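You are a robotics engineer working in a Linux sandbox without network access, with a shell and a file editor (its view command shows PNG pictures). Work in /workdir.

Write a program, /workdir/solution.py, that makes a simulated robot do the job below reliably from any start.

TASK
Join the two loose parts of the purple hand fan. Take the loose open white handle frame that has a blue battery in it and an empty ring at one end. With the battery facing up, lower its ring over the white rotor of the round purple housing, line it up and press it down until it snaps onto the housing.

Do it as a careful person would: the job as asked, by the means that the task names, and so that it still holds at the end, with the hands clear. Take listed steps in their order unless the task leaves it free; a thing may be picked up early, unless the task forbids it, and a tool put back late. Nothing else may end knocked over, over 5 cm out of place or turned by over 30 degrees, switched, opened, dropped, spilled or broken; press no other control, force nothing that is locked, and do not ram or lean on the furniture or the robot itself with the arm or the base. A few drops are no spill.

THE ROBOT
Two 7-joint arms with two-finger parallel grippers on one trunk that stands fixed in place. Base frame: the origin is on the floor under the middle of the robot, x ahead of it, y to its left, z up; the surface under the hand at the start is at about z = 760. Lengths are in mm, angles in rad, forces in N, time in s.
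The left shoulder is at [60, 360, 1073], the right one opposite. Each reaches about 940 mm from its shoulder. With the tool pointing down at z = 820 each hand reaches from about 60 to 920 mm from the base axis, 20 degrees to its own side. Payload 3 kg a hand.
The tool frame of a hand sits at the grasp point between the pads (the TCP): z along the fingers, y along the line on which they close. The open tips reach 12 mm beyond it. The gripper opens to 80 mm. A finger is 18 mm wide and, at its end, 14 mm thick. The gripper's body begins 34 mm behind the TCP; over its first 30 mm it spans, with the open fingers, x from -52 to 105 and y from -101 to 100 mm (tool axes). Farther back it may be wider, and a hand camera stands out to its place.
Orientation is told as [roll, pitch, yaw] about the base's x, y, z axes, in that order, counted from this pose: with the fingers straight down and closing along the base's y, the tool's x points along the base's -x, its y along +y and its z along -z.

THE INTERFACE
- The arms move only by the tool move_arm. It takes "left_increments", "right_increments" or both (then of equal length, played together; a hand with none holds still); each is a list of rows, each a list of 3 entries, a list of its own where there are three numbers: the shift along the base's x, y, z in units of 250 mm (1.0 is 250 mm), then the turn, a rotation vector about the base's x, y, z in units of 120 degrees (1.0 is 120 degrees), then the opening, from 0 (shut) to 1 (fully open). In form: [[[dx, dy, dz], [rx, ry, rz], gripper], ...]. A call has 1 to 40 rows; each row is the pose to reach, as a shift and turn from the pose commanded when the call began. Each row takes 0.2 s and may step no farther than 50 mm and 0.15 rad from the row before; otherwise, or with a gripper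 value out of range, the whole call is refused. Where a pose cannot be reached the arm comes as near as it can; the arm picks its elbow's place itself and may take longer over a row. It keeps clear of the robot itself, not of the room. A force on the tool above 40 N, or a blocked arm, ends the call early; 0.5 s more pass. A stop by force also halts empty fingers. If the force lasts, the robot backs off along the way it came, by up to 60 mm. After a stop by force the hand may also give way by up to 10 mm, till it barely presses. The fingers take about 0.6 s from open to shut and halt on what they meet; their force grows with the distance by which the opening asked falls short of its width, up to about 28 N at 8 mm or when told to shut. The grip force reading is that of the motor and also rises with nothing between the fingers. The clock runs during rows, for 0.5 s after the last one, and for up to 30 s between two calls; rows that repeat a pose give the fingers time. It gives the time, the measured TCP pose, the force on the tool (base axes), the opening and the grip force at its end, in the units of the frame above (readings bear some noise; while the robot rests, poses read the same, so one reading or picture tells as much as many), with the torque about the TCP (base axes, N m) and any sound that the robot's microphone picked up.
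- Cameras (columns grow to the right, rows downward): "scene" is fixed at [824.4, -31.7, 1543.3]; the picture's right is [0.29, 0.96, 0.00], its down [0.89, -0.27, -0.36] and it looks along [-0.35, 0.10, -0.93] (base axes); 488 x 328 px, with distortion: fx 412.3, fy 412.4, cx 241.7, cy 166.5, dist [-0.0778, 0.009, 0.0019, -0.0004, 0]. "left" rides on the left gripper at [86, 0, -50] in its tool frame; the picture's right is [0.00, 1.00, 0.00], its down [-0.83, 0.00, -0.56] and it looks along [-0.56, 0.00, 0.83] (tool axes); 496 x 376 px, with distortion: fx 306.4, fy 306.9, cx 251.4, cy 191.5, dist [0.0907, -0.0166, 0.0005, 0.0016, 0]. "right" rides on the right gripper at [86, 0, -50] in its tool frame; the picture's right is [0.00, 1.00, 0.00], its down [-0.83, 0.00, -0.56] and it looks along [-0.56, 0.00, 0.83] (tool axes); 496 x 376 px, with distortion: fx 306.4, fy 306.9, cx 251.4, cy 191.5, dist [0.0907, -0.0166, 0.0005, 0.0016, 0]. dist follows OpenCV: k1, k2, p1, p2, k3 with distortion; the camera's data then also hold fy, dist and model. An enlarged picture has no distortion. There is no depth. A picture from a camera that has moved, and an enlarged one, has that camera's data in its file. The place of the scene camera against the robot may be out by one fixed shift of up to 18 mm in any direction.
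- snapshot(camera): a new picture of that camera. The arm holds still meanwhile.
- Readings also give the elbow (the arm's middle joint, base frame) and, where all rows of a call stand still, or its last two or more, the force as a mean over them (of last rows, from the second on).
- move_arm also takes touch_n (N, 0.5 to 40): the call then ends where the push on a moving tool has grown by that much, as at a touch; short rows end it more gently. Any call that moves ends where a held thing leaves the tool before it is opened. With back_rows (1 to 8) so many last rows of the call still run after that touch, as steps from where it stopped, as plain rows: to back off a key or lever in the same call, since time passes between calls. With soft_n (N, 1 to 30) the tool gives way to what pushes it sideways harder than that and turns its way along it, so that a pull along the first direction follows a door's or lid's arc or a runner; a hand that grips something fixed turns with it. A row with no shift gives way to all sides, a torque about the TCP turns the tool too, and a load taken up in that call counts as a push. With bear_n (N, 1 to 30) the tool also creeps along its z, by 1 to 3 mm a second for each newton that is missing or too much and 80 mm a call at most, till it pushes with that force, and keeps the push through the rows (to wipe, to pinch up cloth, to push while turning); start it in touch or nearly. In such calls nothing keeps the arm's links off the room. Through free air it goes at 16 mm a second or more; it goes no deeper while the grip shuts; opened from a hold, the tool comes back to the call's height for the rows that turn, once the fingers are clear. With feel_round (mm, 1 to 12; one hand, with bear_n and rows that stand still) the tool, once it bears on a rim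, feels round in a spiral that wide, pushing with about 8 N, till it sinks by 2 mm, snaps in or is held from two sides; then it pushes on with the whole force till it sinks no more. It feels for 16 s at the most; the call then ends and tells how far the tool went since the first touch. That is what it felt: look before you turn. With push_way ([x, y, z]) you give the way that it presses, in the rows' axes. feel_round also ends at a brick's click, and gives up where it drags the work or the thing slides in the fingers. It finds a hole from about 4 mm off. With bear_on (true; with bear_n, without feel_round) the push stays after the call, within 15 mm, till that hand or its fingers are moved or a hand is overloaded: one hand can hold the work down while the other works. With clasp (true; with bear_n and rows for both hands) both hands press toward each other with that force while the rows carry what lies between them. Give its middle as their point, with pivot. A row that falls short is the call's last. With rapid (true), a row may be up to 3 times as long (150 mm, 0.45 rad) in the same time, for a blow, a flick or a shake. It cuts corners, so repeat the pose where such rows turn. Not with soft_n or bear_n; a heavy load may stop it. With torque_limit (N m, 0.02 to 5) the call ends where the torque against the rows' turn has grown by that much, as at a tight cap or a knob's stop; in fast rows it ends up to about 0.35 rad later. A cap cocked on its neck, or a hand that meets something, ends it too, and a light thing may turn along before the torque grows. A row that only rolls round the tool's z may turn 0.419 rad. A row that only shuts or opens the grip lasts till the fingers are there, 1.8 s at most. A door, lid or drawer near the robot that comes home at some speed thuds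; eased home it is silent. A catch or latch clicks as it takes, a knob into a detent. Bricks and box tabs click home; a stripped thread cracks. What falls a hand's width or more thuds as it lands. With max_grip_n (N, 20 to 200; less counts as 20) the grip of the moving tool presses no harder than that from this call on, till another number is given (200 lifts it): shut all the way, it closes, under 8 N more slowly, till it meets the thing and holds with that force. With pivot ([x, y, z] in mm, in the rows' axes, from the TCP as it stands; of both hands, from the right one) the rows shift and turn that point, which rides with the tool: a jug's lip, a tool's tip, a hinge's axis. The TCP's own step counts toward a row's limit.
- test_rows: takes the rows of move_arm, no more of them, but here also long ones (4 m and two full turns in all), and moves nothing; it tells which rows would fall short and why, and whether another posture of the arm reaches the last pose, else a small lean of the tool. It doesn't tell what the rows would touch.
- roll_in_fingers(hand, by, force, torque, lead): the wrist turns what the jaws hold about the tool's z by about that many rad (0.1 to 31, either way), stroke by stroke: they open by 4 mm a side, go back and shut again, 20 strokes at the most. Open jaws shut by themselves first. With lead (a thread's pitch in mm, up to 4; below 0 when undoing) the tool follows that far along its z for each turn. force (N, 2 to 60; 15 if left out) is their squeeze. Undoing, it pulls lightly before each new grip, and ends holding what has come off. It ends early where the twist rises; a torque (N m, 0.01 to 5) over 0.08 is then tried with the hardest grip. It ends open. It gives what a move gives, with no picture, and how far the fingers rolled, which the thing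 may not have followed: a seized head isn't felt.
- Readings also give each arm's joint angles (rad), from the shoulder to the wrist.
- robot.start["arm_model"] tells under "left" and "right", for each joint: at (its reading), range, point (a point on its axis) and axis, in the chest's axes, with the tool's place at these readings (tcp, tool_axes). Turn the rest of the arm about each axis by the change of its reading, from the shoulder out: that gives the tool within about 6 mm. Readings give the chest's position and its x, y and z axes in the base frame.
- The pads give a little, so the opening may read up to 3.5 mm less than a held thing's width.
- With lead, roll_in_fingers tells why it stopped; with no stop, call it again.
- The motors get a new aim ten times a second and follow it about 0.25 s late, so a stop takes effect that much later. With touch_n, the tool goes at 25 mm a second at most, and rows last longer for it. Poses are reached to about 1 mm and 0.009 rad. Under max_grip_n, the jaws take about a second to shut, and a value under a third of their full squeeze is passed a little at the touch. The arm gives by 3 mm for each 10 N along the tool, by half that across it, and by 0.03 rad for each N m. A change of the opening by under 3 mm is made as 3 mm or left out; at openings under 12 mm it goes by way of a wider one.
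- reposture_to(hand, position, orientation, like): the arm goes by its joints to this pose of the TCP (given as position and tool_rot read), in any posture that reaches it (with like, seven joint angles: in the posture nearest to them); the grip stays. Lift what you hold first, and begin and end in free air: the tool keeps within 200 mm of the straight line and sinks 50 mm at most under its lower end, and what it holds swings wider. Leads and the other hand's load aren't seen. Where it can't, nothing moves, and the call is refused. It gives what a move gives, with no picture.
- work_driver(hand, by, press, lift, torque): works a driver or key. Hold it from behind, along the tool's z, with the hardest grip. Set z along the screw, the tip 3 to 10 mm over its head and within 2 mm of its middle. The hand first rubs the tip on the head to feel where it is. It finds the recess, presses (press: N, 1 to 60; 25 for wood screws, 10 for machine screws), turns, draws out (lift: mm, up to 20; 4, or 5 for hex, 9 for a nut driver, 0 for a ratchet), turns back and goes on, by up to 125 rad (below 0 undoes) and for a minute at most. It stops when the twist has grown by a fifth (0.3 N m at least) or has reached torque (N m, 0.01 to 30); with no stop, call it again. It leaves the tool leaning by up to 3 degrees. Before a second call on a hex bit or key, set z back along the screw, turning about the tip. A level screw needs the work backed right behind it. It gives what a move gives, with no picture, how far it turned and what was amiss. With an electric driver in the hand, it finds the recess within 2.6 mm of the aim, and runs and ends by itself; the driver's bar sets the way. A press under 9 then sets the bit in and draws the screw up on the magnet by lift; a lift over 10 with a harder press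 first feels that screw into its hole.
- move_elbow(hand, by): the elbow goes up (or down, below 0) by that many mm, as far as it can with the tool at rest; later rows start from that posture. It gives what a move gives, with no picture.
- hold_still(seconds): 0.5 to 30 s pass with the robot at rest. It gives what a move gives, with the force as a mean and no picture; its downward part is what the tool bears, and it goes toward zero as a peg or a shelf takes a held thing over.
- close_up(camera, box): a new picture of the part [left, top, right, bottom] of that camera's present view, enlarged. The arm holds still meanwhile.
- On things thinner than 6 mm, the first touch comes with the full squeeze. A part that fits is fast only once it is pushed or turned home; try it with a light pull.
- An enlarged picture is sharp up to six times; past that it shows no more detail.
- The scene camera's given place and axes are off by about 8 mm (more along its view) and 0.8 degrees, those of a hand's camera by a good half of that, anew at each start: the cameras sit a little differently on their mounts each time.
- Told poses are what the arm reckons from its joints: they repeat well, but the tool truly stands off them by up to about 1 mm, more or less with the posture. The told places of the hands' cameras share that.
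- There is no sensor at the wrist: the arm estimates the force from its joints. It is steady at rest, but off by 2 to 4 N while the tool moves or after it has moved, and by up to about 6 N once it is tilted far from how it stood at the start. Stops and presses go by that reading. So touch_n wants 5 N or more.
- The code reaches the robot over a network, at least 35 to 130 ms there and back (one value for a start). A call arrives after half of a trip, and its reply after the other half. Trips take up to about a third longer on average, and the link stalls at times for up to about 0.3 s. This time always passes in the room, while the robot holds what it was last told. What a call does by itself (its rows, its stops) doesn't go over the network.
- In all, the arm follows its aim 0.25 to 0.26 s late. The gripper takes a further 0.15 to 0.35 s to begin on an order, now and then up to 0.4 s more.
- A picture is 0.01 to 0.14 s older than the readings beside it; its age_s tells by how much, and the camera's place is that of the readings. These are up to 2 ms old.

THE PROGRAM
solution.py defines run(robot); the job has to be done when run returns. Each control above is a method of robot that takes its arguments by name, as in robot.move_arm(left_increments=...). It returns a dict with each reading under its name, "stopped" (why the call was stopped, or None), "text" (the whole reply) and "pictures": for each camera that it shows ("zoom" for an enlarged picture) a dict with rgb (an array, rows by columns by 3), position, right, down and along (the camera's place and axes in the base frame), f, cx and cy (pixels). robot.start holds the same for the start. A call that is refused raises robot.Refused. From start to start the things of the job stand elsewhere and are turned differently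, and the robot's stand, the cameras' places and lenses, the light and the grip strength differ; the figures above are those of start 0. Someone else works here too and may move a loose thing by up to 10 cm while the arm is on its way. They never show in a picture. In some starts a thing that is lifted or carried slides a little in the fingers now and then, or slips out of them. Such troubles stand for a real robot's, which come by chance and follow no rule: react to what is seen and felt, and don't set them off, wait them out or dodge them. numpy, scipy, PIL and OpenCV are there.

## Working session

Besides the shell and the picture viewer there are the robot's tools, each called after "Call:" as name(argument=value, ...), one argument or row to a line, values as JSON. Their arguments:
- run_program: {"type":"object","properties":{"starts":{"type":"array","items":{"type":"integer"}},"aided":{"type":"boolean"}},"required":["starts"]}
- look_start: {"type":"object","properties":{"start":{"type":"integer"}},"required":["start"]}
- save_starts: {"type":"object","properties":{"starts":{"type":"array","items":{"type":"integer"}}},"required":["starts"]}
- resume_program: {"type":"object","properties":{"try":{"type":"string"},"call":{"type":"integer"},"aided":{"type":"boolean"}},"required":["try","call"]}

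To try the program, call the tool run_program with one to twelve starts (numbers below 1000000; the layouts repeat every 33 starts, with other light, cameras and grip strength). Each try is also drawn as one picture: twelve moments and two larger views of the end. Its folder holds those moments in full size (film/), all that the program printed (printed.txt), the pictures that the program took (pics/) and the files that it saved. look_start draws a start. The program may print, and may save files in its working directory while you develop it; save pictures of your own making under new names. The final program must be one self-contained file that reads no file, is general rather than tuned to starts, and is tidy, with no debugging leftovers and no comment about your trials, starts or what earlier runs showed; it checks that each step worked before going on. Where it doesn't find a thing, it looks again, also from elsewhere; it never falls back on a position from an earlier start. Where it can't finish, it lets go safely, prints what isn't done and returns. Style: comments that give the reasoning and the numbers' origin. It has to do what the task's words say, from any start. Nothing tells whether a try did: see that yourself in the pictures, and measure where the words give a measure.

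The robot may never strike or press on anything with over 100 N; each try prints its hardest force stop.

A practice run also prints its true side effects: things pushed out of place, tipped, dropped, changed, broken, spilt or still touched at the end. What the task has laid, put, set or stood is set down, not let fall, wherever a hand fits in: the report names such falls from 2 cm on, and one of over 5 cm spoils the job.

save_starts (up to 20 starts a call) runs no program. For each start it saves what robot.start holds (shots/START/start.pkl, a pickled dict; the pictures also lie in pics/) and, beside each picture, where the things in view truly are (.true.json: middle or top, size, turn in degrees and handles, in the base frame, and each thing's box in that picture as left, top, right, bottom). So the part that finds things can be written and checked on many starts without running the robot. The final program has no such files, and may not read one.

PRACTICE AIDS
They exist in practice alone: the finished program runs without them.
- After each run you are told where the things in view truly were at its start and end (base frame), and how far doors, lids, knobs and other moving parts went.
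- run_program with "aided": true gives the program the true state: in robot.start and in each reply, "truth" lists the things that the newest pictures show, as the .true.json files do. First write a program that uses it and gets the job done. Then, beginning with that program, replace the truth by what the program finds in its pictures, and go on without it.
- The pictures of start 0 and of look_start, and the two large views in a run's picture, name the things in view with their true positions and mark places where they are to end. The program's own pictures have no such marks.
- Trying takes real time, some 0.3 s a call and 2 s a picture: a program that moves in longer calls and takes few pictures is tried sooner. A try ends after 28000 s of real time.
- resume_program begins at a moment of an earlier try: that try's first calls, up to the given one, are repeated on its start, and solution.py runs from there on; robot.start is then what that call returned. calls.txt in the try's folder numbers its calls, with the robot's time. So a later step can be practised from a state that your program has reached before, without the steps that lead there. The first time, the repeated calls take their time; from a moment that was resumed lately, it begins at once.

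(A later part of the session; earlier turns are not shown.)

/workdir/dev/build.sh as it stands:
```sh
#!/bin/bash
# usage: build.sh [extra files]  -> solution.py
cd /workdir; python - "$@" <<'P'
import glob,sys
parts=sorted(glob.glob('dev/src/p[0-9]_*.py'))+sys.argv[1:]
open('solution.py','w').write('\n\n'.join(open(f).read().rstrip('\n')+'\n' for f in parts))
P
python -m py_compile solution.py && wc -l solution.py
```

View /workdir/runs/098_start56/film.png

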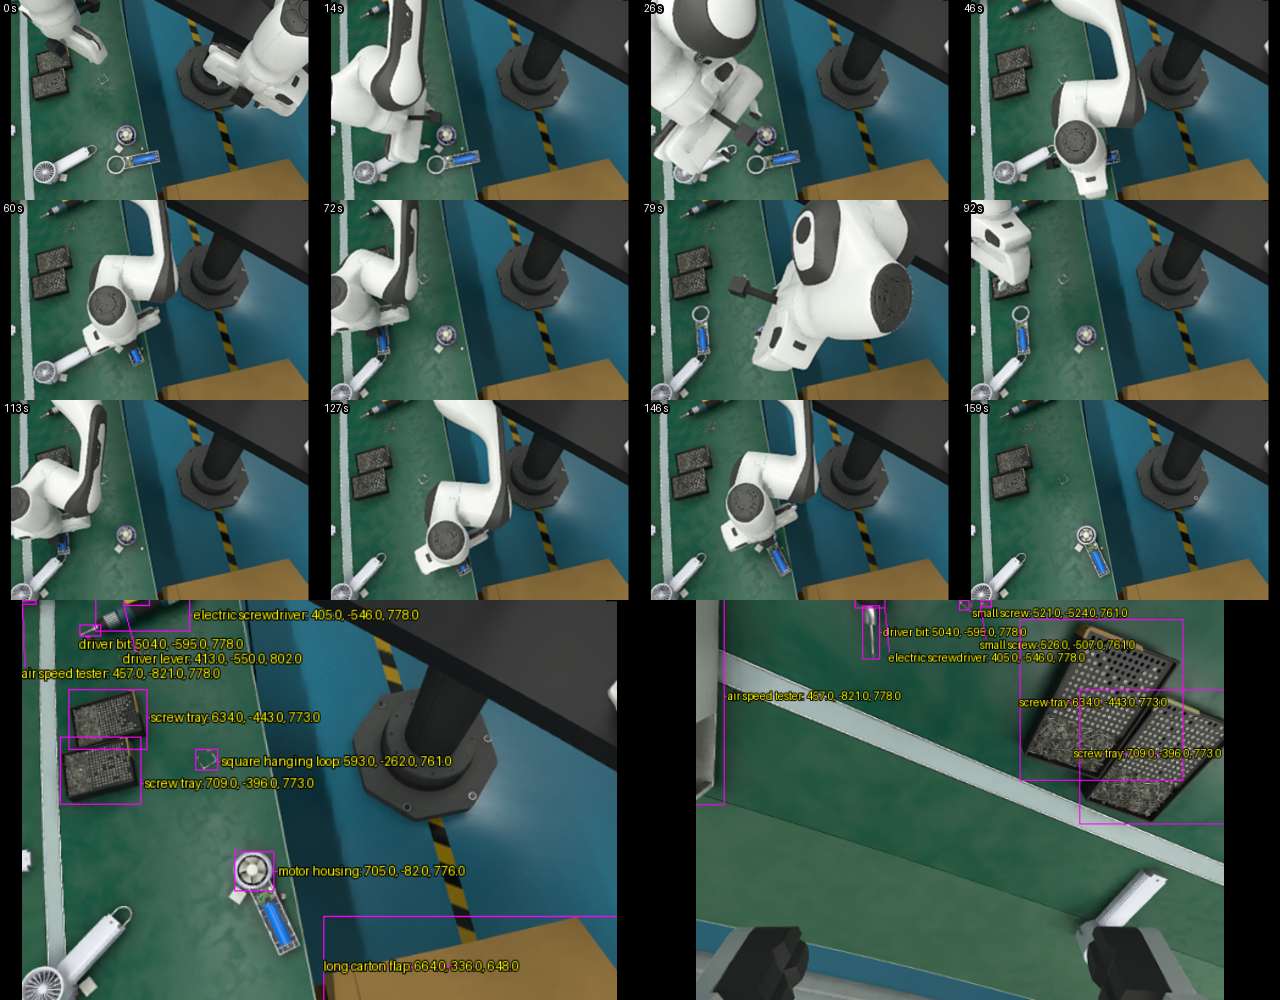

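```bash
cd /workdir && dev/build.sh && cp solution.py dev/final_candidate_6.py && diff dev/final_candidate_5.py dev/final_candidate_6.py; python -m pyflakes solution.py 2>/dev/null; awk 'length>120' solution.py | wc -l
```

```text
1744 solution.py
1154c1154
< ATTEMPTS = 20
---
> ATTEMPTS, PRESSES = 20, 3
1177a1178
>         self.tugs = 0                         # how often it was lifted with its ring in the housing
1560,1568c1561,1573
<         stance = pressing(self.housing, self.plan.press)
<         self.go(arm, stance.raised(25), NARROW, stance)
<         stance = arm.facing(stance)
<         self.step(arm, stance.raised(9), stride=8, touch_n=10)
<         arm.move(stance.raised(-25), stride=1.5, touch_n=24)      # the catches take at about 18 N
<         self.step(arm, stance.raised(30), stride=8)
<         if not self.snapped:
<             raise Trouble("the ring did not snap in")
<         self.see_frame_on_housing(arm)
---
>         # The first touch may jolt the light parts askew; each press works them a little straighter.
>         for _ in range(PRESSES):
>             stance = pressing(self.housing, self.plan.press)
>             self.go(arm, stance.raised(25), NARROW, stance)
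>             stance = arm.facing(stance)
>             self.step(arm, stance.raised(9), stride=8, touch_n=10)
>             arm.move(stance.raised(-25), stride=1.5, touch_n=24)      # the catches take at about 18 N
>             self.step(arm, stance.raised(30), stride=8)
>             self.see_frame_on_housing(arm)
>             if self.snapped:
>                 return
>             print("No snap was heard at this press.")
>         raise Trouble("the ring did not snap in")
1571c1576
<         """Lift the frame by 8 mm: the rotor keeps its place in the picture only if it rises too."""
---
>         """Lift the frame bit by bit: the rotor keeps its place in the picture only if it rises too."""
1573,1575d1577
<         before = self.picture(arm)
<         self.step(arm, arm.aim.raised(8), stride=2)
<         after = self.picture(arm)
1577,1580c1579,1592
<         lift = after.camera.p - before.camera.p
<         (was, stayed, rose), known = zip(before.lay_flat(rotor), after.lay_flat(rotor), after.lay_flat(rotor + lift))
<         known = np.all(known, 0)
<         return np.abs(rose - was)[known].sum() < np.abs(stayed - was)[known].sum()
---
>         # A housing that hangs on by one side rises half as far and fits neither case well. Such a
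>         # picture counts as rising at first, and less so each time that pressing has not helped.
>         caution = 1.2 - 0.1 * self.tugs
>         self.tugs += 1
>         after = self.picture(arm)
>         for _ in range(3):                        # a whole lift may be lost to a slide in the fingers
>             self.step(arm, arm.aim.raised(8), stride=2)
>             before, after = after, self.picture(arm)
>             risen = rotor + after.camera.p - before.camera.p
>             (was, stayed, rose), known = zip(before.lay_flat(rotor), after.lay_flat(rotor), after.lay_flat(risen))
>             known = np.all(known, 0)
>             if np.abs(rose - was)[known].sum() < caution * np.abs(stayed - was)[known].sum():
>                 return True
>         return False
1596c1608
<                 self.step(arm, down, stride=2)
---
>                 arm.move(down, stride=2, touch_n=8)
0
```

Call:
run_program(
  starts=[264,265,266,267,268,269,270,271,272,273,274,275],
)

```text
start 264: the program ran to its end; ended at 145 s after 69 calls; force stops 0; side effects: none; picture: runs/099_start264/film.png
truly, at the start (base frame, mm): motor housing middle [682.0, -66.0, 773.0], turned 59.0 degrees; battery cell middle [733.0, 3.0, 772.0], turned -135.0 degrees; fan rotor middle [682.0, -66.0, 793.0], turned to 0.0 degrees (shut 0.0, open 360.0); handle frame middle [757.0, -22.0, 771.0], turned -135.0 degrees; square hanging loop middle [593.0, -262.0, 761.0], turned 159.0 degrees; motor lead middle [721.0, -80.0, 775.0]; motor plug middle [743.0, -74.0, 763.0], turned 47.0 degrees; cooling plate middle [682.0, -111.0, 762.0], turned -7.0 degrees; long carton flap middle [664.0, 336.0, 648.0], turned to 215.6 degrees (shut 0.0, open 180.0); small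 screw middle [479.0, -450.0, 761.0], turned 16.0 degrees; screw tray middle [634.0, -443.0, 773.0], turned -129.0 degrees; small screw middle [486.0, -473.0, 761.0], turned 36.0 degrees; small screw middle [494.0, -477.0, 761.0], turned -109.0 degrees; outer carton flap middle [672.0, 333.0, 622.0], turned to 213.6 degrees (shut 0.0, open 180.0); small screw middle [490.0, -479.0, 761.0], turned -123.0 degrees; screw tray middle [709.0, -396.0, 773.0], turned -131.0 degrees
truly, at the end (base frame, mm): motor housing middle [678.0, -70.0, 776.0], turned 70.0 degrees; driver bit middle [504.0, -595.0, 778.0], turned to 0.0 degrees (shut 0.0, open 360.0); small screw middle [521.0, -524.0, 761.0], turned -149.0 degrees; small screw middle [521.0, -517.0, 761.0], turned 141.0 degrees; small screw middle [526.0, -507.0, 761.0], turned -124.0 degrees; screw tray middle [634.0, -443.0, 773.0], turned -129.0 degrees; electric screwdriver middle [405.0, -546.0, 778.0], turned -116.0 degrees; screw tray middle [709.0, -396.0, 773.0], turned -131.0 degrees; air speed tester middle [457.0, -821.0, 778.0], turned -135.0 degrees; square hanging loop middle [593.0, -262.0, 761.0], turned 159.0 degrees; rear shell middle [748.0, 563.0, 663.0], turned -45.0 degrees; rear shell middle [772.0, 516.0, 663.0], turned 135.0 degrees; rear shell middle [822.0, 493.0, 663.0], turned -44.0 degrees; long carton flap middle [664.0, 336.0, 648.0], turned to 215.6 degrees (shut 0.0, open 180.0)
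truly, parts that move: fan rotor turns from 0 (shut) to 360 (open) degrees: 0 at the start, 0 to 0 on the way, 0 at the end; long carton flap turns from 0 (shut) to 180 (open) degrees: 215.6 at the start, 215.6 to 215.6 on the way, 215.6 at the end; outer carton flap turns from 0 (shut) to 180 (open) degrees: 213.6 at the start, 213.6 to 213.6 on the way, 213.6 at the end; fan rotor turns from 0 (shut) to 360 (open) degrees: 0 at the start, 0 to 0 on the way, 0 at the end; fan rotor turns from 0 (shut) to 360 (open) degrees: -0 at the start, -0 to -0 on the way, -0 at the end; fan button slides from 0 (shut) to 1 (open) mm: -0 at the start, -0 to -0 on the way, -0 at the end; fan rotor turns from 0 (shut) to 360 (open) degrees: 0 at the start, -0.3 to 0 on the way, -0.3 at the end; fan rotor turns from 0 (shut) to 360 (open) degrees: 0.3 at the start, 0.3 to 0.3 on the way, 0.3 at the end
The frame is snapped onto the housing.

start 265: the program ran to its end; ended at 182 s after 84 calls; force stops 0; side effects: none; picture: runs/099_start265/film.png
truly, at the start (base frame, mm): motor housing middle [830.0, -251.0, 773.0], turned 176.0 degrees; battery cell middle [768.0, 38.0, 772.0], turned -135.0 degrees; handle frame middle [793.0, 14.0, 771.0], turned -135.0 degrees; fan button middle [790.0, -8.0, 768.0], slid to -0.0 (shut 0.0, open 1.0); small screw middle [505.0, -445.0, 761.0], turned -159.0 degrees; small screw middle [518.0, -451.0, 761.0], turned -118.0 degrees; small screw middle [504.0, -459.0, 761.0], turned 36.0 degrees; small screw middle [518.0, -462.0, 761.0], turned 115.0 degrees; driver lever middle [448.0, -514.0, 802.0], turned to -0.0 degrees (shut 0.0, open 7.0); small screw middle [545.0, -469.0, 761.0], turned 81.0 degrees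; small screw middle [532.0, -471.0, 761.0], turned -166.0 degrees; small screw middle [524.0, -472.0, 761.0], turned 126.0 degrees; small screw middle [515.0, -471.0, 761.0], turned -162.0 degrees; screw tray middle [670.0, -408.0, 773.0], turned -129.0 degrees; electric screwdriver middle [440.0, -510.0, 778.0], turned -116.0 degrees; square hanging loop middle [629.0, -226.0, 761.0], turned 159.0 degrees
truly, at the end (base frame, mm): motor housing middle [822.0, -264.0, 776.0], turned -167.0 degrees; driver bit middle [539.0, -559.0, 778.0], turned to 0.0 degrees (shut 0.0, open 360.0); driver lever middle [448.0, -514.0, 802.0], turned to -0.0 degrees (shut 0.0, open 7.0); small screw middle [556.0, -489.0, 761.0], turned -149.0 degrees; small screw middle [556.0, -482.0, 761.0], turned 141.0 degrees; small screw middle [562.0, -472.0, 761.0], turned -124.0 degrees; small screw middle [554.0, -468.0, 761.0], turned 91.0 degrees; small screw middle [545.0, -469.0, 761.0], turned 81.0 degrees; small screw middle [532.0, -471.0, 761.0], turned -166.0 degrees; small screw middle [538.0, -464.0, 761.0], turned -6.0 degrees; small screw middle [552.0, -456.0, 761.0], turned -94.0 degrees; small screw middle [544.0, -457.0, 761.0], turned -67.0 degrees; small screw middle [537.0, -458.0, 761.0], turned 142.0 degrees; electric screwdriver middle [440.0, -510.0, 778.0], turned -116.0 degrees; screw tray middle [670.0, -408.0, 773.0], turned -129.0 degrees; air speed tester middle [492.0, -786.0, 778.0], turned -135.0 degrees
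truly, parts that move: fan button slides from 0 (shut) to 1 (open) mm: -0 at the start, -0 to -0 on the way, -0 at the end; driver lever turns from 0 (shut) to 7 (open) degrees: -0 at the start, -0 to -0 on the way, -0 at the end; driver bit turns from 0 (shut) to 360 (open) degrees: 0 at the start, 0 to 0 on the way, 0 at the end; fan rotor turns from 0 (shut) to 360 (open) degrees: 0 at the start, -0.2 to 0 on the way, -0.1 at the end; fan rotor turns from 0 (shut) to 360 (open) degrees: 0 at the start, 0 to 0 on the way, 0 at the end; fan rotor turns from 0 (shut) to 360 (open) degrees: -0 at the start, -0 to -0 on the way, -0 at the end; long carton flap turns from 0 (shut) to 180 (open) degrees: 215.6 at the start, 215.6 to 215.6 on the way, 215.6 at the end; fan rotor turns from 0 (shut) to 360 (open) degrees: 0 at the start, 0 to 0 on the way, 0 at the end
The frame is snapped onto the housing.

start 266: the program ran to its end; ended at 166 s after 80 calls; force stops 0; side effects: none; picture: runs/099_start266/film.png
truly, at the start (base frame, mm): motor housing middle [595.0, -324.0, 773.0], turned 68.0 degrees; fan rotor middle [595.0, -324.0, 793.0], turned to 0.0 degrees (shut 0.0, open 360.0); small screw middle [515.0, -414.0, 761.0], turned 16.0 degrees; small screw middle [505.0, -445.0, 761.0], turned -159.0 degrees; small screw middle [518.0, -451.0, 761.0], turned -118.0 degrees; cooling plate middle [602.0, -370.0, 762.0], turned 2.0 degrees; small screw middle [523.0, -453.0, 761.0], turned 50.0 degrees; small screw middle [518.0, -462.0, 761.0], turned 115.0 degrees; driver lever middle [448.0, -514.0, 802.0], turned to -0.0 degrees (shut 0.0, open 7.0); small screw middle [527.0, -458.0, 761.0], turned -23.0 degrees; small screw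 middle [527.0, -463.0, 761.0], turned 150.0 degrees; small screw middle [526.0, -466.0, 761.0], turned -26.0 degrees; small screw middle [515.0, -471.0, 761.0], turned -162.0 degrees; small screw middle [538.0, -464.0, 761.0], turned -6.0 degrees; small screw middle [532.0, -471.0, 761.0], turned -166.0 degrees; electric screwdriver middle [440.0, -510.0, 778.0], turned -116.0 degrees
truly, at the end (base frame, mm): motor housing middle [581.0, -292.0, 776.0], turned 95.0 degrees; driver bit middle [539.0, -559.0, 778.0], turned to 0.0 degrees (shut 0.0, open 360.0); driver lever middle [448.0, -514.0, 802.0], turned to -0.0 degrees (shut 0.0, open 7.0); small screw middle [556.0, -489.0, 761.0], turned -149.0 degrees; small screw middle [556.0, -482.0, 761.0], turned 141.0 degrees; small screw middle [562.0, -472.0, 761.0], turned -124.0 degrees; small screw middle [554.0, -468.0, 761.0], turned 91.0 degrees; small screw middle [545.0, -469.0, 761.0], turned 81.0 degrees; small screw middle [532.0, -471.0, 761.0], turned -166.0 degrees; small screw middle [538.0, -464.0, 761.0], turned -6.0 degrees; small screw middle [552.0, -456.0, 761.0], turned -94.0 degrees; small screw middle [544.0, -457.0, 761.0], turned -67.0 degrees; small screw middle [537.0, -458.0, 761.0], turned 142.0 degrees; small screw middle [536.0, -452.0, 761.0], turned 28.0 degrees; electric screwdriver middle [440.0, -510.0, 778.0], turned -116.0 degrees; screw tray middle [670.0, -408.0, 773.0], turned -129.0 degrees
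truly, parts that move: fan rotor turns from 0 (shut) to 360 (open) degrees: 0 at the start, 0 to 0.7 on the way, 0.7 at the end; driver lever turns from 0 (shut) to 7 (open) degrees: -0 at the start, -0 to -0 on the way, -0 at the end; driver bit turns from 0 (shut) to 360 (open) degrees: 0 at the start, 0 to 0 on the way, 0 at the end; direction slide slides from 0 (shut) to 6 (open) mm: 0 at the start, 0 to 0 on the way, 0 at the end; long carton flap turns from 0 (shut) to 180 (open) degrees: 215.6 at the start, 215.6 to 215.6 on the way, 215.6 at the end; fan button slides from 0 (shut) to 1 (open) mm: -0 at the start, -0 to -0 on the way, -0 at the end
The frame is snapped onto the housing.

start 267: the program ran to its end; ended at 196 s after 97 calls; force stops 0; side effects: none; picture: runs/099_start267/film.png
truly, at the start (base frame, mm): motor housing middle [780.0, -91.0, 773.0], turned 135.0 degrees; square hanging loop middle [664.0, -262.0, 761.0], turned 159.0 degrees; electric screwdriver middle [475.0, -546.0, 778.0], turned -116.0 degrees; long carton flap middle [734.0, 336.0, 648.0], turned to 215.6 degrees (shut 0.0, open 180.0); screw tray middle [705.0, -443.0, 773.0], turned -129.0 degrees; battery cell middle [803.0, 3.0, 772.0], turned -135.0 degrees; driver bit middle [574.0, -595.0, 778.0], turned to 0.0 degrees (shut 0.0, open 360.0); outer carton flap middle [742.0, 333.0, 622.0], turned to 213.6 degrees (shut 0.0, open 180.0); handle frame middle [828.0, -22.0, 771.0], turned -135.0 degrees; motor plug middle [802.0, -34.0, 763.0], turned 123.0 degrees; screw tray middle [780.0, -396.0, 773.0], turned -131.0 degrees; fan rotor middle [780.0, -91.0, 793.0], turned to 0.0 degrees (shut 0.0, open 360.0); motor lead middle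 [803.0, -57.0, 775.0]
truly, at the end (base frame, mm): motor housing middle [782.0, -90.0, 776.0], turned 135.0 degrees; driver lever middle [484.0, -550.0, 802.0], turned to -0.0 degrees (shut 0.0, open 7.0); driver bit middle [574.0, -595.0, 778.0], turned to 0.0 degrees (shut 0.0, open 360.0); small screw middle [591.0, -524.0, 761.0], turned -149.0 degrees; small screw middle [567.0, -507.0, 761.0], turned -166.0 degrees; small screw middle [581.0, -504.0, 761.0], turned 81.0 degrees; small screw middle [559.0, -507.0, 761.0], turned 126.0 degrees; electric screwdriver middle [475.0, -546.0, 778.0], turned -116.0 degrees; small screw middle [574.0, -499.0, 761.0], turned -6.0 degrees; small screw middle [561.0, -501.0, 761.0], turned -26.0 degrees; small screw middle [550.0, -507.0, 761.0], turned -162.0 degrees; small screw middle [562.0, -498.0, 761.0], turned 150.0 degrees; small screw middle [579.0, -493.0, 761.0], turned -67.0 degrees; small screw middle [573.0, -494.0, 761.0], turned 142.0 degrees; small screw middle [562.0, -494.0, 761.0], turned -23.0 degrees; small screw middle [587.0, -492.0, 761.0], turned -94.0 degrees
truly, parts that move: long carton flap turns from 0 (shut) to 180 (open) degrees: 215.6 at the start, 215.6 to 215.6 on the way, 215.6 at the end; driver bit turns from 0 (shut) to 360 (open) degrees: 0 at the start, 0 to 0 on the way, 0 at the end; outer carton flap turns from 0 (shut) to 180 (open) degrees: 213.6 at the start, 213.6 to 213.6 on the way, 213.6 at the end; fan rotor turns from 0 (shut) to 360 (open) degrees: 0 at the start, -0.2 to 0 on the way, -0.2 at the end; fan rotor turns from 0 (shut) to 360 (open) degrees: 0 at the start, -0.1 to 0 on the way, -0.1 at the end; fan rotor turns from 0 (shut) to 360 (open) degrees: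 -0 at the start, -0 to -0 on the way, -0 at the end; fan button slides from 0 (shut) to 1 (open) mm: -0 at the start, -0 to -0 on the way, -0 at the end; fan rotor turns from 0 (shut) to 360 (open) degrees: -0.2 at the start, -0.2 to -0.2 on the way, -0.2 at the end
Trouble: the right arm was stopped: stopped in row 7 (right hand): the held thing left the tool; the commanded pose is now the measured one.
The frame is snapped onto the housing.

start 268: the program ran to its end; ended at 889 s after 536 calls; force stops 0; side effects: housing tipped; cooler was pushed out of place; housing was pushed out of place; cooler lead was pushed out of place; picture: runs/099_start268/film.png
truly, at the start (base frame, mm): motor housing middle [735.0, -70.0, 773.0], turned -91.0 degrees; square hanging loop middle [629.0, -226.0, 761.0], turned 159.0 degrees; fan rotor middle [735.0, -70.0, 793.0], turned to 0.0 degrees (shut 0.0, open 360.0); motor lead middle [694.0, -76.0, 775.0]; motor plug middle [678.0, -93.0, 763.0], turned -103.0 degrees; screw tray middle [745.0, -360.0, 773.0], turned -131.0 degrees; screw tray middle [670.0, -408.0, 773.0], turned -129.0 degrees; round hanging loop middle [835.0, -112.0, 769.0], turned -115.0 degrees; cooling plate middle [712.0, -30.0, 762.0], turned -157.0 degrees; battery cell middle [768.0, 38.0, 772.0], turned -135.0 degrees; rear shell middle [914.0, -149.0, 793.0], turned -115.0 degrees; handle frame middle [914.0, -149.0, 781.0], turned -115.0 degrees; fan button middle [790.0, -8.0, 768.0], slid to -0.0 (shut 0.0, open 1.0); handle frame middle [793.0, 14.0, 771.0], turned -135.0 degrees; fan rotor middle [960.0, -171.0, 796.0], turned to -0.0 degrees (shut 0.0, open 360.0); hand fan middle [962.0, -172.0, 776.0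], turned -115.0 degrees
truly, at the end (base frame, mm): motor housing middle [654.0, -90.0, 789.0], turned -6.0 degrees; driver bit middle [539.0, -559.0, 778.0], turned to 0.0 degrees (shut 0.0, open 360.0); small screw middle [556.0, -489.0, 761.0], turned -149.0 degrees; small screw middle [556.0, -482.0, 761.0], turned 141.0 degrees; small screw middle [562.0, -472.0, 761.0], turned -124.0 degrees; small screw middle [554.0, -468.0, 761.0], turned 91.0 degrees; small screw middle [545.0, -469.0, 761.0], turned 81.0 degrees; small screw middle [552.0, -456.0, 761.0], turned -94.0 degrees; small screw middle [544.0, -457.0, 761.0], turned -67.0 degrees; electric screwdriver middle [440.0, -510.0, 778.0], turned -116.0 degrees; screw tray middle [670.0, -408.0, 773.0], turned -129.0 degrees; air speed tester middle [492.0, -786.0, 778.0], turned -135.0 degrees; vane wheel middle [560.0, -800.0, 783.0], turned to 0.0 degrees (shut 0.0, open 360.0); screw tray middle [745.0, -360.0, 773.0], turned -131.0 degrees; rear shell middle [734.0, 622.0, 663.0], turned 135.0 degrees; rear shell middle [711.0, 671.0, 663.0], turned -45.0 degrees
truly, parts that move: fan rotor turns from 0 (shut) to 360 (open) degrees: 0 at the start, 0 to 0 on the way, -0 at the end; fan button slides from 0 (shut) to 1 (open) mm: -0 at the start, -0 to -0 on the way, -0 at the end; fan rotor turns from 0 (shut) to 360 (open) degrees: -0 at the start, -0 to -0 on the way, -0 at the end; long carton flap turns from 0 (shut) to 180 (open) degrees: 215.6 at the start, 215.6 to 215.6 on the way, 215.6 at the end; fan rotor turns from 0 (shut) to 360 (open) degrees: 0 at the start, -28.5 to 3 on the way, -0 at the end; fan rotor turns from 0 (shut) to 360 (open) degrees: -0 at the start, -0 to -0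 on the way, -0 at the end; fan rotor turns from 0 (shut) to 360 (open) degrees: -0 at the start, -0 to 0.1 on the way, 0 at the end; outer carton flap turns from 0 (shut) to 180 (open) degrees: 213.6 at the start, 213.6 to 213.6 on the way, 213.6 at the end
No snap was heard at this press.
No snap was heard at this press.
No snap was heard at this press.
Trouble: the ring did not snap in.
Trouble: the frame is not seen on the housing.
Trouble: the frame is not seen on the housing.
Trouble: the frame is not seen on the housing.
Trouble: the frame is not seen on the housing.
Trouble: the frame is not seen on the housing.
No snap was heard at this press.
No snap was heard at this press.
No snap was heard at this press.
Trouble: the ring did not snap in.
Trouble: the frame is not seen on the housing.
Trouble: the purple housing was not found.
Trouble: the purple housing was not found.
Trouble: the purple housing was not found.
Trouble: the purple housing was not found.
Not done: the frame is not snapped onto the housing.

start 269: the program ran to its end; ended at 134 s after 62 calls; force stops 0; side effects: none; picture: runs/099_start269/film.png
truly, at the start (base frame, mm): motor housing middle [690.0, -170.0, 773.0], turned 32.0 degrees; square hanging loop middle [664.0, -262.0, 761.0], turned 159.0 degrees; small screw middle [550.0, -450.0, 761.0], turned 16.0 degrees; cooling plate middle [669.0, -210.0, 762.0], turned -34.0 degrees; fan rotor middle [690.0, -170.0, 793.0], turned to 0.0 degrees (shut 0.0, open 360.0); small screw middle [557.0, -473.0, 761.0], turned 36.0 degrees; small screw middle [541.0, -480.0, 761.0], turned -159.0 degrees; small screw middle [565.0, -477.0, 761.0], turned -109.0 degrees; small screw middle [560.0, -479.0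, 761.0], turned -123.0 degrees; motor lead middle [718.0, -200.0, 775.0]; small screw middle [553.0, -486.0, 761.0], turned -118.0 degrees; small screw middle [566.0, -487.0, 761.0], turned 71.0 degrees; small screw middle [559.0, -488.0, 761.0], turned 50.0 degrees; small screw middle [540.0, -494.0, 761.0], turned 36.0 degrees; small screw middle [562.0, -494.0, 761.0], turned -23.0 degrees; small screw middle [553.0, -497.0, 761.0], turned 115.0 degrees
truly, at the end (base frame, mm): motor housing middle [688.0, -166.0, 776.0], turned 34.0 degrees; driver lever middle [484.0, -550.0, 802.0], turned to -0.0 degrees (shut 0.0, open 7.0); driver bit middle [574.0, -595.0, 778.0], turned to 0.0 degrees (shut 0.0, open 360.0); small screw middle [591.0, -517.0, 761.0], turned 141.0 degrees; small screw middle [567.0, -507.0, 761.0], turned -166.0 degrees; small screw middle [559.0, -507.0, 761.0], turned 126.0 degrees; small screw middle [581.0, -504.0, 761.0], turned 81.0 degrees; electric screwdriver middle [475.0, -546.0, 778.0], turned -116.0 degrees; small screw middle [550.0, -507.0, 761.0], turned -162.0 degrees; small screw middle [561.0, -501.0, 761.0], turned -26.0 degrees; small screw middle [563.0, -498.0, 761.0], turned 150.0 degrees; small screw middle [562.0, -494.0, 761.0], turned -23.0 degrees; small screw middle [553.0, -497.0, 761.0], turned 115.0 degrees; small screw middle [588.0, -492.0, 761.0], turned -94.0 degrees; small screw middle [571.0, -487.0, 761.0], turned 28.0 degrees; small screw middle [559.0, -488.0, 761.0], turned 50.0 degrees
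truly, parts that move: fan rotor turns from 0 (shut) to 360 (open) degrees: 0 at the start, -0.7 to 0 on the way, -0.7 at the end; fan rotor turns from 0 (shut) to 360 (open) degrees: 0 at the start, 0 to 0 on the way, 0 at the end; fan rotor turns from 0 (shut) to 360 (open) degrees: -0 at the start, -0 to -0 on the way, -0 at the end; fan button slides from 0 (shut) to 1 (open) mm: -0 at the start, -0 to -0 on the way, -0 at the end; driver bit turns from 0 (shut) to 360 (open) degrees: 0 at the start, 0 to 0 on the way, 0 at the end; long carton flap turns from 0 (shut) to 180 (open) degrees: 215.6 at the start, 215.6 to 215.6 on the way, 215.6 at the end; outer carton flap turns from 0 (shut) to 180 (open) degrees: 213.6 at the start, 213.6 to 213.6 on the way, 213.6 at the end; fan rotor turns from 0 (shut) to 360 (open) degrees: -0 at the start, -0 to -0 on the way, -0 at the end
The frame is snapped onto the housing.

start 270: the program ran to its end; ended at 157 s after 87 calls; force stops 0; side effects: none; picture: runs/099_start270/film.png
truly, at the start (base frame, mm): motor housing middle [723.0, -104.0, 773.0], turned 73.0 degrees; square hanging loop middle [593.0, -262.0, 761.0], turned 159.0 degrees; screw tray middle [709.0, -396.0, 773.0], turned -131.0 degrees; screw tray middle [634.0, -443.0, 773.0], turned -129.0 degrees; fan rotor middle [723.0, -104.0, 793.0], turned to 0.0 degrees (shut 0.0, open 360.0); cooling plate middle [734.0, -148.0, 762.0], turned 7.0 degrees; motor lead middle [764.0, -108.0, 775.0]; round hanging loop middle [800.0, -147.0, 769.0], turned -115.0 degrees; battery cell middle [733.0, 3.0, 772.0], turned -135.0 degrees; rear shell middle [879.0, -185.0, 793.0], turned -115.0 degrees; motor plug middle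 [784.0, -96.0, 763.0], turned 61.0 degrees; handle frame middle [879.0, -185.0, 781.0], turned -115.0 degrees; handle frame middle [757.0, -22.0, 771.0], turned -135.0 degrees; fan button middle [755.0, -44.0, 768.0], slid to -0.0 (shut 0.0, open 1.0); fan rotor middle [924.0, -206.0, 796.0], turned to -0.0 degrees (shut 0.0, open 360.0); hand fan middle [927.0, -207.0, 776.0], turned -115.0 degrees
truly, at the end (base frame, mm): motor housing middle [715.0, -109.0, 776.0], turned 102.0 degrees; driver bit middle [504.0, -595.0, 778.0], turned to 0.0 degrees (shut 0.0, open 360.0); small screw middle [521.0, -524.0, 761.0], turned -149.0 degrees; small screw middle [526.0, -507.0, 761.0], turned -124.0 degrees; driver lever middle [413.0, -550.0, 802.0], turned to -0.0 degrees (shut 0.0, open 7.0); screw tray middle [634.0, -443.0, 773.0], turned -129.0 degrees; electric screwdriver middle [405.0, -546.0, 778.0], turned -116.0 degrees; screw tray middle [709.0, -396.0, 773.0], turned -131.0 degrees; air speed tester middle [457.0, -821.0, 778.0], turned -135.0 degrees; rear shell middle [698.0, 587.0, 663.0], turned 135.0 degrees; rear shell middle [676.0, 635.0, 663.0], turned -45.0 degrees; square hanging loop middle [593.0, -262.0, 761.0], turned 159.0 degrees; rear shell middle [772.0, 516.0, 663.0], turned 135.0 degrees; rear shell middle [748.0, 563.0, 663.0], turned -45.0 degrees; rear shell middle [822.0, 493.0, 663.0], turned -44.0 degrees; long carton flap middle [664.0, 336.0, 648.0], turned to 215.6 degrees (shut 0.0, open 180.0)
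truly, parts that move: fan rotor turns from 0 (shut) to 360 (open) degrees: 0 at the start, 0 to 0 on the way, 0 at the end; fan button slides from 0 (shut) to 1 (open) mm: -0 at the start, -0 to -0 on the way, -0 at the end; fan rotor turns from 0 (shut) to 360 (open) degrees: -0 at the start, -0 to -0 on the way, -0 at the end; fan rotor turns from 0 (shut) to 360 (open) degrees: 0 at the start, 0 to 0 on the way, -0 at the end; fan rotor turns from 0 (shut) to 360 (open) degrees: -0 at the start, -0 to 0.2 on the way, 0.2 at the end; fan rotor turns from 0 (shut) to 360 (open) degrees: 0.1 at the start, 0.1 to 0.1 on the way, 0.1 at the end; fan rotor turns from 0 (shut) to 360 (open) degrees: 0.1 at the start, 0.1 to 0.1 on the way, 0.1 at the end; fan rotor turns from 0 (shut) to 360 (open) degrees: 0.1 at the start, 0.1 to 0.1 on the way, 0.1 at the end
Trouble: the right arm was stopped: stopped in row 9 (right hand): the held thing left the tool; the commanded pose is now the measured one.
The frame is snapped onto the housing.

start 271: the program ran to its end; ended at 155 s after 66 calls; force stops 0; side effects: none; picture: runs/099_start271/film.png
truly, at the start (base frame, mm): motor housing middle [572.0, -194.0, 773.0], turned -41.0 degrees; fan rotor middle [572.0, -194.0, 793.0], turned to -0.0 degrees (shut 0.0, open 360.0); motor lead middle [551.0, -230.0, 775.0]; motor plug middle [554.0, -253.0, 763.0], turned -53.0 degrees; cooling plate lead middle [540.0, -189.0, 766.0]; square hanging loop middle [629.0, -226.0, 761.0], turned 159.0 degrees; cooling plate middle [527.0, -186.0, 762.0], turned -107.0 degrees; small screw middle [515.0, -414.0, 761.0], turned 16.0 degrees; screw tray middle [670.0, -408.0, 773.0], turned -129.0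 degrees; small screw middle [521.0, -438.0, 761.0], turned 36.0 degrees; small screw middle [529.0, -442.0, 761.0], turned -109.0 degrees; small screw middle [525.0, -444.0, 761.0], turned -123.0 degrees; small screw middle [530.0, -451.0, 761.0], turned 71.0 degrees; small screw middle [536.0, -452.0, 761.0], turned 28.0 degrees; small screw middle [505.0, -445.0, 761.0], turned -159.0 degrees; small screw middle [523.0, -453.0, 761.0], turned 50.0 degrees
truly, at the end (base frame, mm): motor housing middle [571.0, -194.0, 776.0], turned -38.0 degrees; driver bit middle [539.0, -559.0, 778.0], turned to 0.0 degrees (shut 0.0, open 360.0); driver lever middle [448.0, -514.0, 802.0], turned to -0.0 degrees (shut 0.0, open 7.0); small screw middle [556.0, -489.0, 761.0], turned -149.0 degrees; small screw middle [556.0, -482.0, 761.0], turned 141.0 degrees; small screw middle [562.0, -472.0, 761.0], turned -124.0 degrees; small screw middle [554.0, -468.0, 761.0], turned 91.0 degrees; small screw middle [545.0, -469.0, 761.0], turned 81.0 degrees; small screw middle [538.0, -464.0, 761.0], turned -6.0 degrees; small screw middle [552.0, -456.0, 761.0], turned -94.0 degrees; small screw middle [544.0, -457.0, 761.0], turned -67.0 degrees; electric screwdriver middle [440.0, -510.0, 778.0], turned -116.0 degrees; screw tray middle [670.0, -408.0, 773.0], turned -129.0 degrees; air speed tester middle [492.0, -786.0, 778.0], turned -135.0 degrees; vane wheel middle [560.0, -800.0, 783.0], turned to 0.0 degrees (shut 0.0, open 360.0); screw tray middle [745.0, -360.0, 773.0], turned -131.0 degrees
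truly, parts that move: fan rotor turns from 0 (shut) to 360 (open) degrees: -0 at the start, -0.3 to -0 on the way, -0.2 at the end; fan button slides from 0 (shut) to 1 (open) mm: -0 at the start, -0 to -0 on the way, -0 at the end; fan rotor turns from 0 (shut) to 360 (open) degrees: -0 at the start, -0 to -0 on the way, -0 at the end; fan rotor turns from 0 (shut) to 360 (open) degrees: -0 at the start, -0 to -0 on the way, -0 at the end; long carton flap turns from 0 (shut) to 180 (open) degrees: 215.6 at the start, 215.6 to 215.6 on the way, 215.6 at the end; direction slide slides from 0 (shut) to 6 (open) mm: 0 at the start, 0 to 0 on the way, 0 at the end; driver lever turns from 0 (shut) to 7 (open) degrees: -0 at the start, -0 to -0 on the way, -0 at the end; driver bit turns from 0 (shut) to 360 (open) degrees: 0 at the start, 0 to 0 on the way, 0 at the end
The frame is snapped onto the housing.

start 272: the program ran to its end; ended at 194 s after 100 calls; force stops 0; side effects: none; picture: runs/099_start272/film.png
truly, at the start (base frame, mm): motor housing middle [844.0, -276.0, 773.0], turned -110.0 degrees; small screw middle [515.0, -414.0, 761.0], turned 16.0 degrees; small screw middle [521.0, -438.0, 761.0], turned 36.0 degrees; small screw middle [529.0, -442.0, 761.0], turned -109.0 degrees; small screw middle [525.0, -444.0, 761.0], turned -123.0 degrees; small screw middle [530.0, -451.0, 761.0], turned 71.0 degrees; small screw middle [536.0, -452.0, 761.0], turned 28.0 degrees; small screw middle [505.0, -445.0, 761.0], turned -159.0 degrees; small screw middle [523.0, -453.0, 761.0], turned 50.0 degrees; small screw middle [518.0, -451.0, 761.0], turned -118.0 degrees; small screw middle [537.0, -458.0, 761.0], turned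 142.0 degrees; small screw middle [552.0, -456.0, 761.0], turned -94.0 degrees; small screw middle [544.0, -457.0, 761.0], turned -67.0 degrees; small screw middle [527.0, -458.0, 761.0], turned -23.0 degrees; small screw middle [527.0, -463.0, 761.0], turned 150.0 degrees; small screw middle [538.0, -464.0, 761.0], turned -6.0 degrees
truly, at the end (base frame, mm): motor housing middle [844.0, -275.0, 776.0], turned -109.0 degrees; driver bit middle [539.0, -559.0, 778.0], turned to 0.0 degrees (shut 0.0, open 360.0); driver lever middle [448.0, -514.0, 802.0], turned to -0.0 degrees (shut 0.0, open 7.0); small screw middle [556.0, -489.0, 761.0], turned -149.0 degrees; small screw middle [556.0, -482.0, 761.0], turned 141.0 degrees; small screw middle [562.0, -472.0, 761.0], turned -124.0 degrees; small screw middle [554.0, -468.0, 761.0], turned 91.0 degrees; small screw middle [545.0, -469.0, 761.0], turned 81.0 degrees; small screw middle [552.0, -456.0, 761.0], turned -94.0 degrees; small screw middle [544.0, -457.0, 761.0], turned -67.0 degrees; electric screwdriver middle [440.0, -510.0, 778.0], turned -116.0 degrees; screw tray middle [670.0, -408.0, 773.0], turned -129.0 degrees; air speed tester middle [492.0, -786.0, 778.0], turned -135.0 degrees; fan rotor middle [336.0, -648.0, 796.0], turned to -0.0 degrees (shut 0.0, open 360.0); vane wheel middle [560.0, -800.0, 783.0], turned to 0.0 degrees (shut 0.0, open 360.0); rear shell middle [299.0, -615.0, 793.0], turned -131.0 degrees
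truly, parts that move: fan rotor turns from 0 (shut) to 360 (open) degrees: 0 at the start, 0 to 0 on the way, 0 at the end; fan rotor turns from 0 (shut) to 360 (open) degrees: -0 at the start, -0 to -0 on the way, -0 at the end; driver bit turns from 0 (shut) to 360 (open) degrees: 0 at the start, 0 to 0 on the way, 0 at the end; fan button slides from 0 (shut) to 1 (open) mm: -0 at the start, -0 to -0 on the way, -0 at the end; long carton flap turns from 0 (shut) to 180 (open) degrees: 215.6 at the start, 215.6 to 215.6 on the way, 215.6 at the end; driver lever turns from 0 (shut) to 7 (open) degrees: -0 at the start, -0 to -0 on the way, -0 at the end; fan rotor turns from 0 (shut) to 360 (open) degrees: 0 at the start, 0 to 0.1 on the way, -0 at the end; outer carton flap turns from 0 (shut) to 180 (open) degrees: 213.6 at the start, 213.6 to 213.6 on the way, 213.6 at the end
Trouble: the left arm was stopped: stopped in row 9 (left hand): the held thing left the tool; the commanded pose is now the measured one.
The frame is snapped onto the housing.

start 273: the program ran to its end; ended at 80 s after 45 calls; force stops 0; side effects: none; picture: runs/099_start273/film.png
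truly, at the start (base frame, mm): motor housing middle [752.0, -226.0, 773.0], turned -175.0 degrees; small screw middle [479.0, -450.0, 761.0], turned 16.0 degrees; square hanging loop middle [593.0, -262.0, 761.0], turned 159.0 degrees; small screw middle [486.0, -473.0, 761.0], turned 36.0 degrees; small screw middle [494.0, -477.0, 761.0], turned -109.0 degrees; small screw middle [470.0, -480.0, 761.0], turned -159.0 degrees; small screw middle [490.0, -479.0, 761.0], turned -123.0 degrees; small screw middle [482.0, -486.0, 761.0], turned -118.0 degrees; small screw middle [495.0, -487.0, 761.0], turned 71.0 degrees; small screw middle [488.0, -488.0, 761.0], turned 50.0 degrees; small screw middle [500.0, -487.0, 761.0], turned 28.0 degrees; small screw middle [469.0, -494.0, 761.0], turned 36.0 degrees; small screw middle [491.0, -494.0, 761.0], turned -23.0 degrees; small screw middle [502.0, -494.0, 761.0], turned 142.0 degrees; small screw middle [483.0, -497.0, 761.0], turned 115.0 degrees; small screw middle [509.0, -493.0, 761.0], turned -67.0 degrees
truly, at the end (base frame, mm): motor housing middle [752.0, -225.0, 776.0], turned -176.0 degrees; driver bit middle [504.0, -595.0, 778.0], turned to 0.0 degrees (shut 0.0, open 360.0); small screw middle [521.0, -524.0, 761.0], turned -149.0 degrees; small screw middle [521.0, -517.0, 761.0], turned 141.0 degrees; small screw middle [526.0, -507.0, 761.0], turned -124.0 degrees; small screw middle [519.0, -503.0, 761.0], turned 91.0 degrees; driver lever middle [413.0, -550.0, 802.0], turned to -0.0 degrees (shut 0.0, open 7.0); screw tray middle [634.0, -443.0, 773.0], turned -129.0 degrees; electric screwdriver middle [405.0, -546.0, 778.0], turned -116.0 degrees; screw tray middle [709.0, -396.0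, 773.0], turned -131.0 degrees; air speed tester middle [457.0, -821.0, 778.0], turned -135.0 degrees; rear shell middle [698.0, 587.0, 663.0], turned 135.0 degrees; rear shell middle [263.0, -650.0, 793.0], turned -131.0 degrees; square hanging loop middle [593.0, -262.0, 761.0], turned 159.0 degrees; hand fan middle [303.0, -685.0, 776.0], turned -131.0 degrees; rear shell middle [772.0, 516.0, 663.0], turned 135.0 degrees
truly, parts that move: fan rotor turns from 0 (shut) to 360 (open) degrees: 0 at the start, 0 to 0.1 on the way, 0.1 at the end; fan rotor turns from 0 (shut) to 360 (open) degrees: -0 at the start, -0 to -0 on the way, -0 at the end; fan button slides from 0 (shut) to 1 (open) mm: -0 at the start, -0 to -0 on the way, -0 at the end; fan rotor turns from 0 (shut) to 360 (open) degrees: 0 at the start, 0 to 0 on the way, 0 at the end; fan rotor turns from 0 (shut) to 360 (open) degrees: 0 at the start, 0 to 0 on the way, 0 at the end; driver bit turns from 0 (shut) to 360 (open) degrees: 0 at the start, 0 to 0 on the way, 0 at the end; driver lever turns from 0 (shut) to 7 (open) degrees: -0 at the start, -0 to -0 on the way, -0 at the end; fan rotor turns from 0 (shut) to 360 (open) degrees: -0 at the start, -0 to -0 on the way, -0 at the end
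The frame is snapped onto the housing.

start 274: the program ran to its end; ended at 170 s after 86 calls; force stops 0; side effects: none; picture: runs/099_start274/film.png
truly, at the start (base frame, mm): motor housing middle [650.0, -162.0, 773.0], turned -43.0 degrees; small screw middle [518.0, -451.0, 761.0], turned -118.0 degrees; small screw middle [505.0, -445.0, 761.0], turned -159.0 degrees; screw tray middle [670.0, -408.0, 773.0], turned -129.0 degrees; small screw middle [527.0, -463.0, 761.0], turned 150.0 degrees; small screw middle [518.0, -462.0, 761.0], turned 115.0 degrees; small screw middle [526.0, -466.0, 761.0], turned -26.0 degrees; small screw middle [504.0, -459.0, 761.0], turned 36.0 degrees; small screw middle [532.0, -471.0, 761.0], turned -166.0 degrees; small screw middle [524.0, -472.0, 761.0], turned 126.0 degrees; driver lever middle [448.0, -514.0, 802.0], turned to -0.0 degrees (shut 0.0, open 7.0); small screw middle [515.0, -471.0, 761.0], turned -162.0 degrees; motor lead middle [628.0, -196.0, 775.0]; square hanging loop middle [629.0, -226.0, 761.0], turned 159.0 degrees; motor plug middle [628.0, -220.0, 763.0], turned -57.0 degrees; fan rotor middle [650.0, -162.0, 793.0], turned to 0.0 degrees (shut 0.0, open 360.0)
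truly, at the end (base frame, mm): motor housing middle [651.0, -163.0, 776.0], turned -46.0 degrees; driver bit middle [539.0, -559.0, 778.0], turned to 0.0 degrees (shut 0.0, open 360.0); driver lever middle [448.0, -514.0, 802.0], turned to -0.0 degrees (shut 0.0, open 7.0); small screw middle [556.0, -489.0, 761.0], turned -149.0 degrees; small screw middle [556.0, -482.0, 761.0], turned 141.0 degrees; small screw middle [562.0, -472.0, 761.0], turned -124.0 degrees; small screw middle [554.0, -468.0, 761.0], turned 91.0 degrees; small screw middle [545.0, -469.0, 761.0], turned 81.0 degrees; small screw middle [538.0, -464.0, 761.0], turned -6.0 degrees; small screw middle [552.0, -456.0, 761.0], turned -94.0 degrees; small screw middle [544.0, -457.0, 761.0], turned -67.0 degrees; electric screwdriver middle [440.0, -510.0, 778.0], turned -116.0 degrees; screw tray middle [670.0, -408.0, 773.0], turned -129.0 degrees; air speed tester middle [492.0, -786.0, 778.0], turned -135.0 degrees; vane wheel middle [560.0, -800.0, 783.0], turned to 0.0 degrees (shut 0.0, open 360.0); rear shell middle [299.0, -615.0, 793.0], turned -131.0 degrees
truly, parts that move: driver lever turns from 0 (shut) to 7 (open) degrees: -0 at the start, -0 to -0 on the way, -0 at the end; fan rotor turns from 0 (shut) to 360 (open) degrees: 0 at the start, -0.1 to 0.1 on the way, -0.1 at the end; fan rotor turns from 0 (shut) to 360 (open) degrees: 0 at the start, 0 to 0 on the way, 0 at the end; fan button slides from 0 (shut) to 1 (open) mm: -0 at the start, -0 to -0 on the way, -0 at the end; fan rotor turns from 0 (shut) to 360 (open) degrees: -0 at the start, -0 to -0 on the way, -0 at the end; driver bit turns from 0 (shut) to 360 (open) degrees: 0 at the start, 0 to 0 on the way,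 0 at the end; vane wheel turns from 0 (shut) to 360 (open) degrees: 0 at the start, 0 to 0 on the way, 0 at the end; long carton flap turns from 0 (shut) to 180 (open) degrees: 215.6 at the start, 215.6 to 215.6 on the way, 215.6 at the end
Trouble: the left arm was stopped: stopped in row 10 (left hand): the held thing left the tool; the commanded pose is now the measured one.
The frame is snapped onto the housing.

start 275: the program ran to its end; ended at 135 s after 62 calls; force stops 0; side effects: none; picture: runs/099_start275/film.png
truly, at the start (base frame, mm): motor housing middle [646.0, -333.0, 773.0], turned 130.0 degrees; fan rotor middle [646.0, -333.0, 793.0], turned to 0.0 degrees (shut 0.0, open 360.0); motor lead middle [672.0, -299.0, 778.0]; motor plug middle [677.0, -284.0, 764.0], turned 102.0 degrees; square hanging loop middle [664.0, -262.0, 761.0], turned 159.0 degrees; small screw middle [539.0, -494.0, 761.0], turned 36.0 degrees; cooling plate middle [689.0, -348.0, 762.0], turned 64.0 degrees; driver lever middle [484.0, -550.0, 802.0], turned to -0.0 degrees (shut 0.0, open 7.0); small screw middle [561.0, -501.0, 761.0], turned -26.0 degrees; electric screwdriver middle [475.0, -546.0, 778.0], turned -116.0 degrees; screw tray middle [705.0, -443.0, 773.0], turned -129.0 degrees; driver bit middle [574.0, -595.0, 778.0], turned to 0.0 degrees (shut 0.0, open 360.0); screwdriver plug middle [593.0, -310.0, 660.0], turned -135.0 degrees; screw tray middle [780.0, -396.0, 773.0], turned -131.0 degrees; battery cell middle [803.0, 3.0, 772.0], turned -135.0 degrees; handle frame middle [828.0, -22.0, 771.0], turned -135.0 degrees
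truly, at the end (base frame, mm): motor housing middle [646.0, -333.0, 776.0], turned 129.0 degrees; driver lever middle [484.0, -550.0, 802.0], turned to -0.0 degrees (shut 0.0, open 7.0); driver bit middle [574.0, -595.0, 778.0], turned to 0.0 degrees (shut 0.0, open 360.0); small screw middle [567.0, -507.0, 761.0], turned -166.0 degrees; small screw middle [559.0, -507.0, 761.0], turned 126.0 degrees; electric screwdriver middle [475.0, -546.0, 778.0], turned -116.0 degrees; small screw middle [574.0, -499.0, 761.0], turned -6.0 degrees; small screw middle [561.0, -501.0, 761.0], turned -26.0 degrees; small screw middle [550.0, -507.0, 761.0], turned -162.0 degrees; small screw middle [562.0, -498.0, 761.0], turned 150.0 degrees; small screw middle [562.0, -494.0, 761.0], turned -23.0 degrees; small screw middle [553.0, -498.0, 761.0], turned 115.0 degrees; small screw middle [571.0, -487.0, 761.0], turned 28.0 degrees; small screw middle [559.0, -488.0, 761.0], turned 50.0 degrees; small screw middle [539.0, -494.0, 761.0], turned 36.0 degrees; small screw middle [553.0, -486.0, 761.0], turned -118.0 degrees
truly, parts that move: fan rotor turns from 0 (shut) to 360 (open) degrees: 0 at the start, 0 to 0.2 on the way, -0 at the end; driver lever turns from 0 (shut) to 7 (open) degrees: -0 at the start, -0 to -0 on the way, -0 at the end; driver bit turns from 0 (shut) to 360 (open) degrees: 0 at the start, 0 to 0 on the way, 0 at the end; direction slide slides from 0 (shut) to 6 (open) mm: 0 at the start, 0 to 0 on the way, 0 at the end; fan rotor turns from 0 (shut) to 360 (open) degrees: -0 at the start, -0 to -0 on the way, -0 at the end; fan rotor turns from 0 (shut) to 360 (open) degrees: 0 at the start, 0 to 0 on the way, 0 at the end; fan rotor turns from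 0 (shut) to 360 (open) degrees: -0 at the start, -0 to -0 on the way, -0 at the end; fan button slides from 0 (shut) to 1 (open) mm: -0 at the start, -0 to -0 on the way, -0 at the end
The frame is snapped onto the housing.
```

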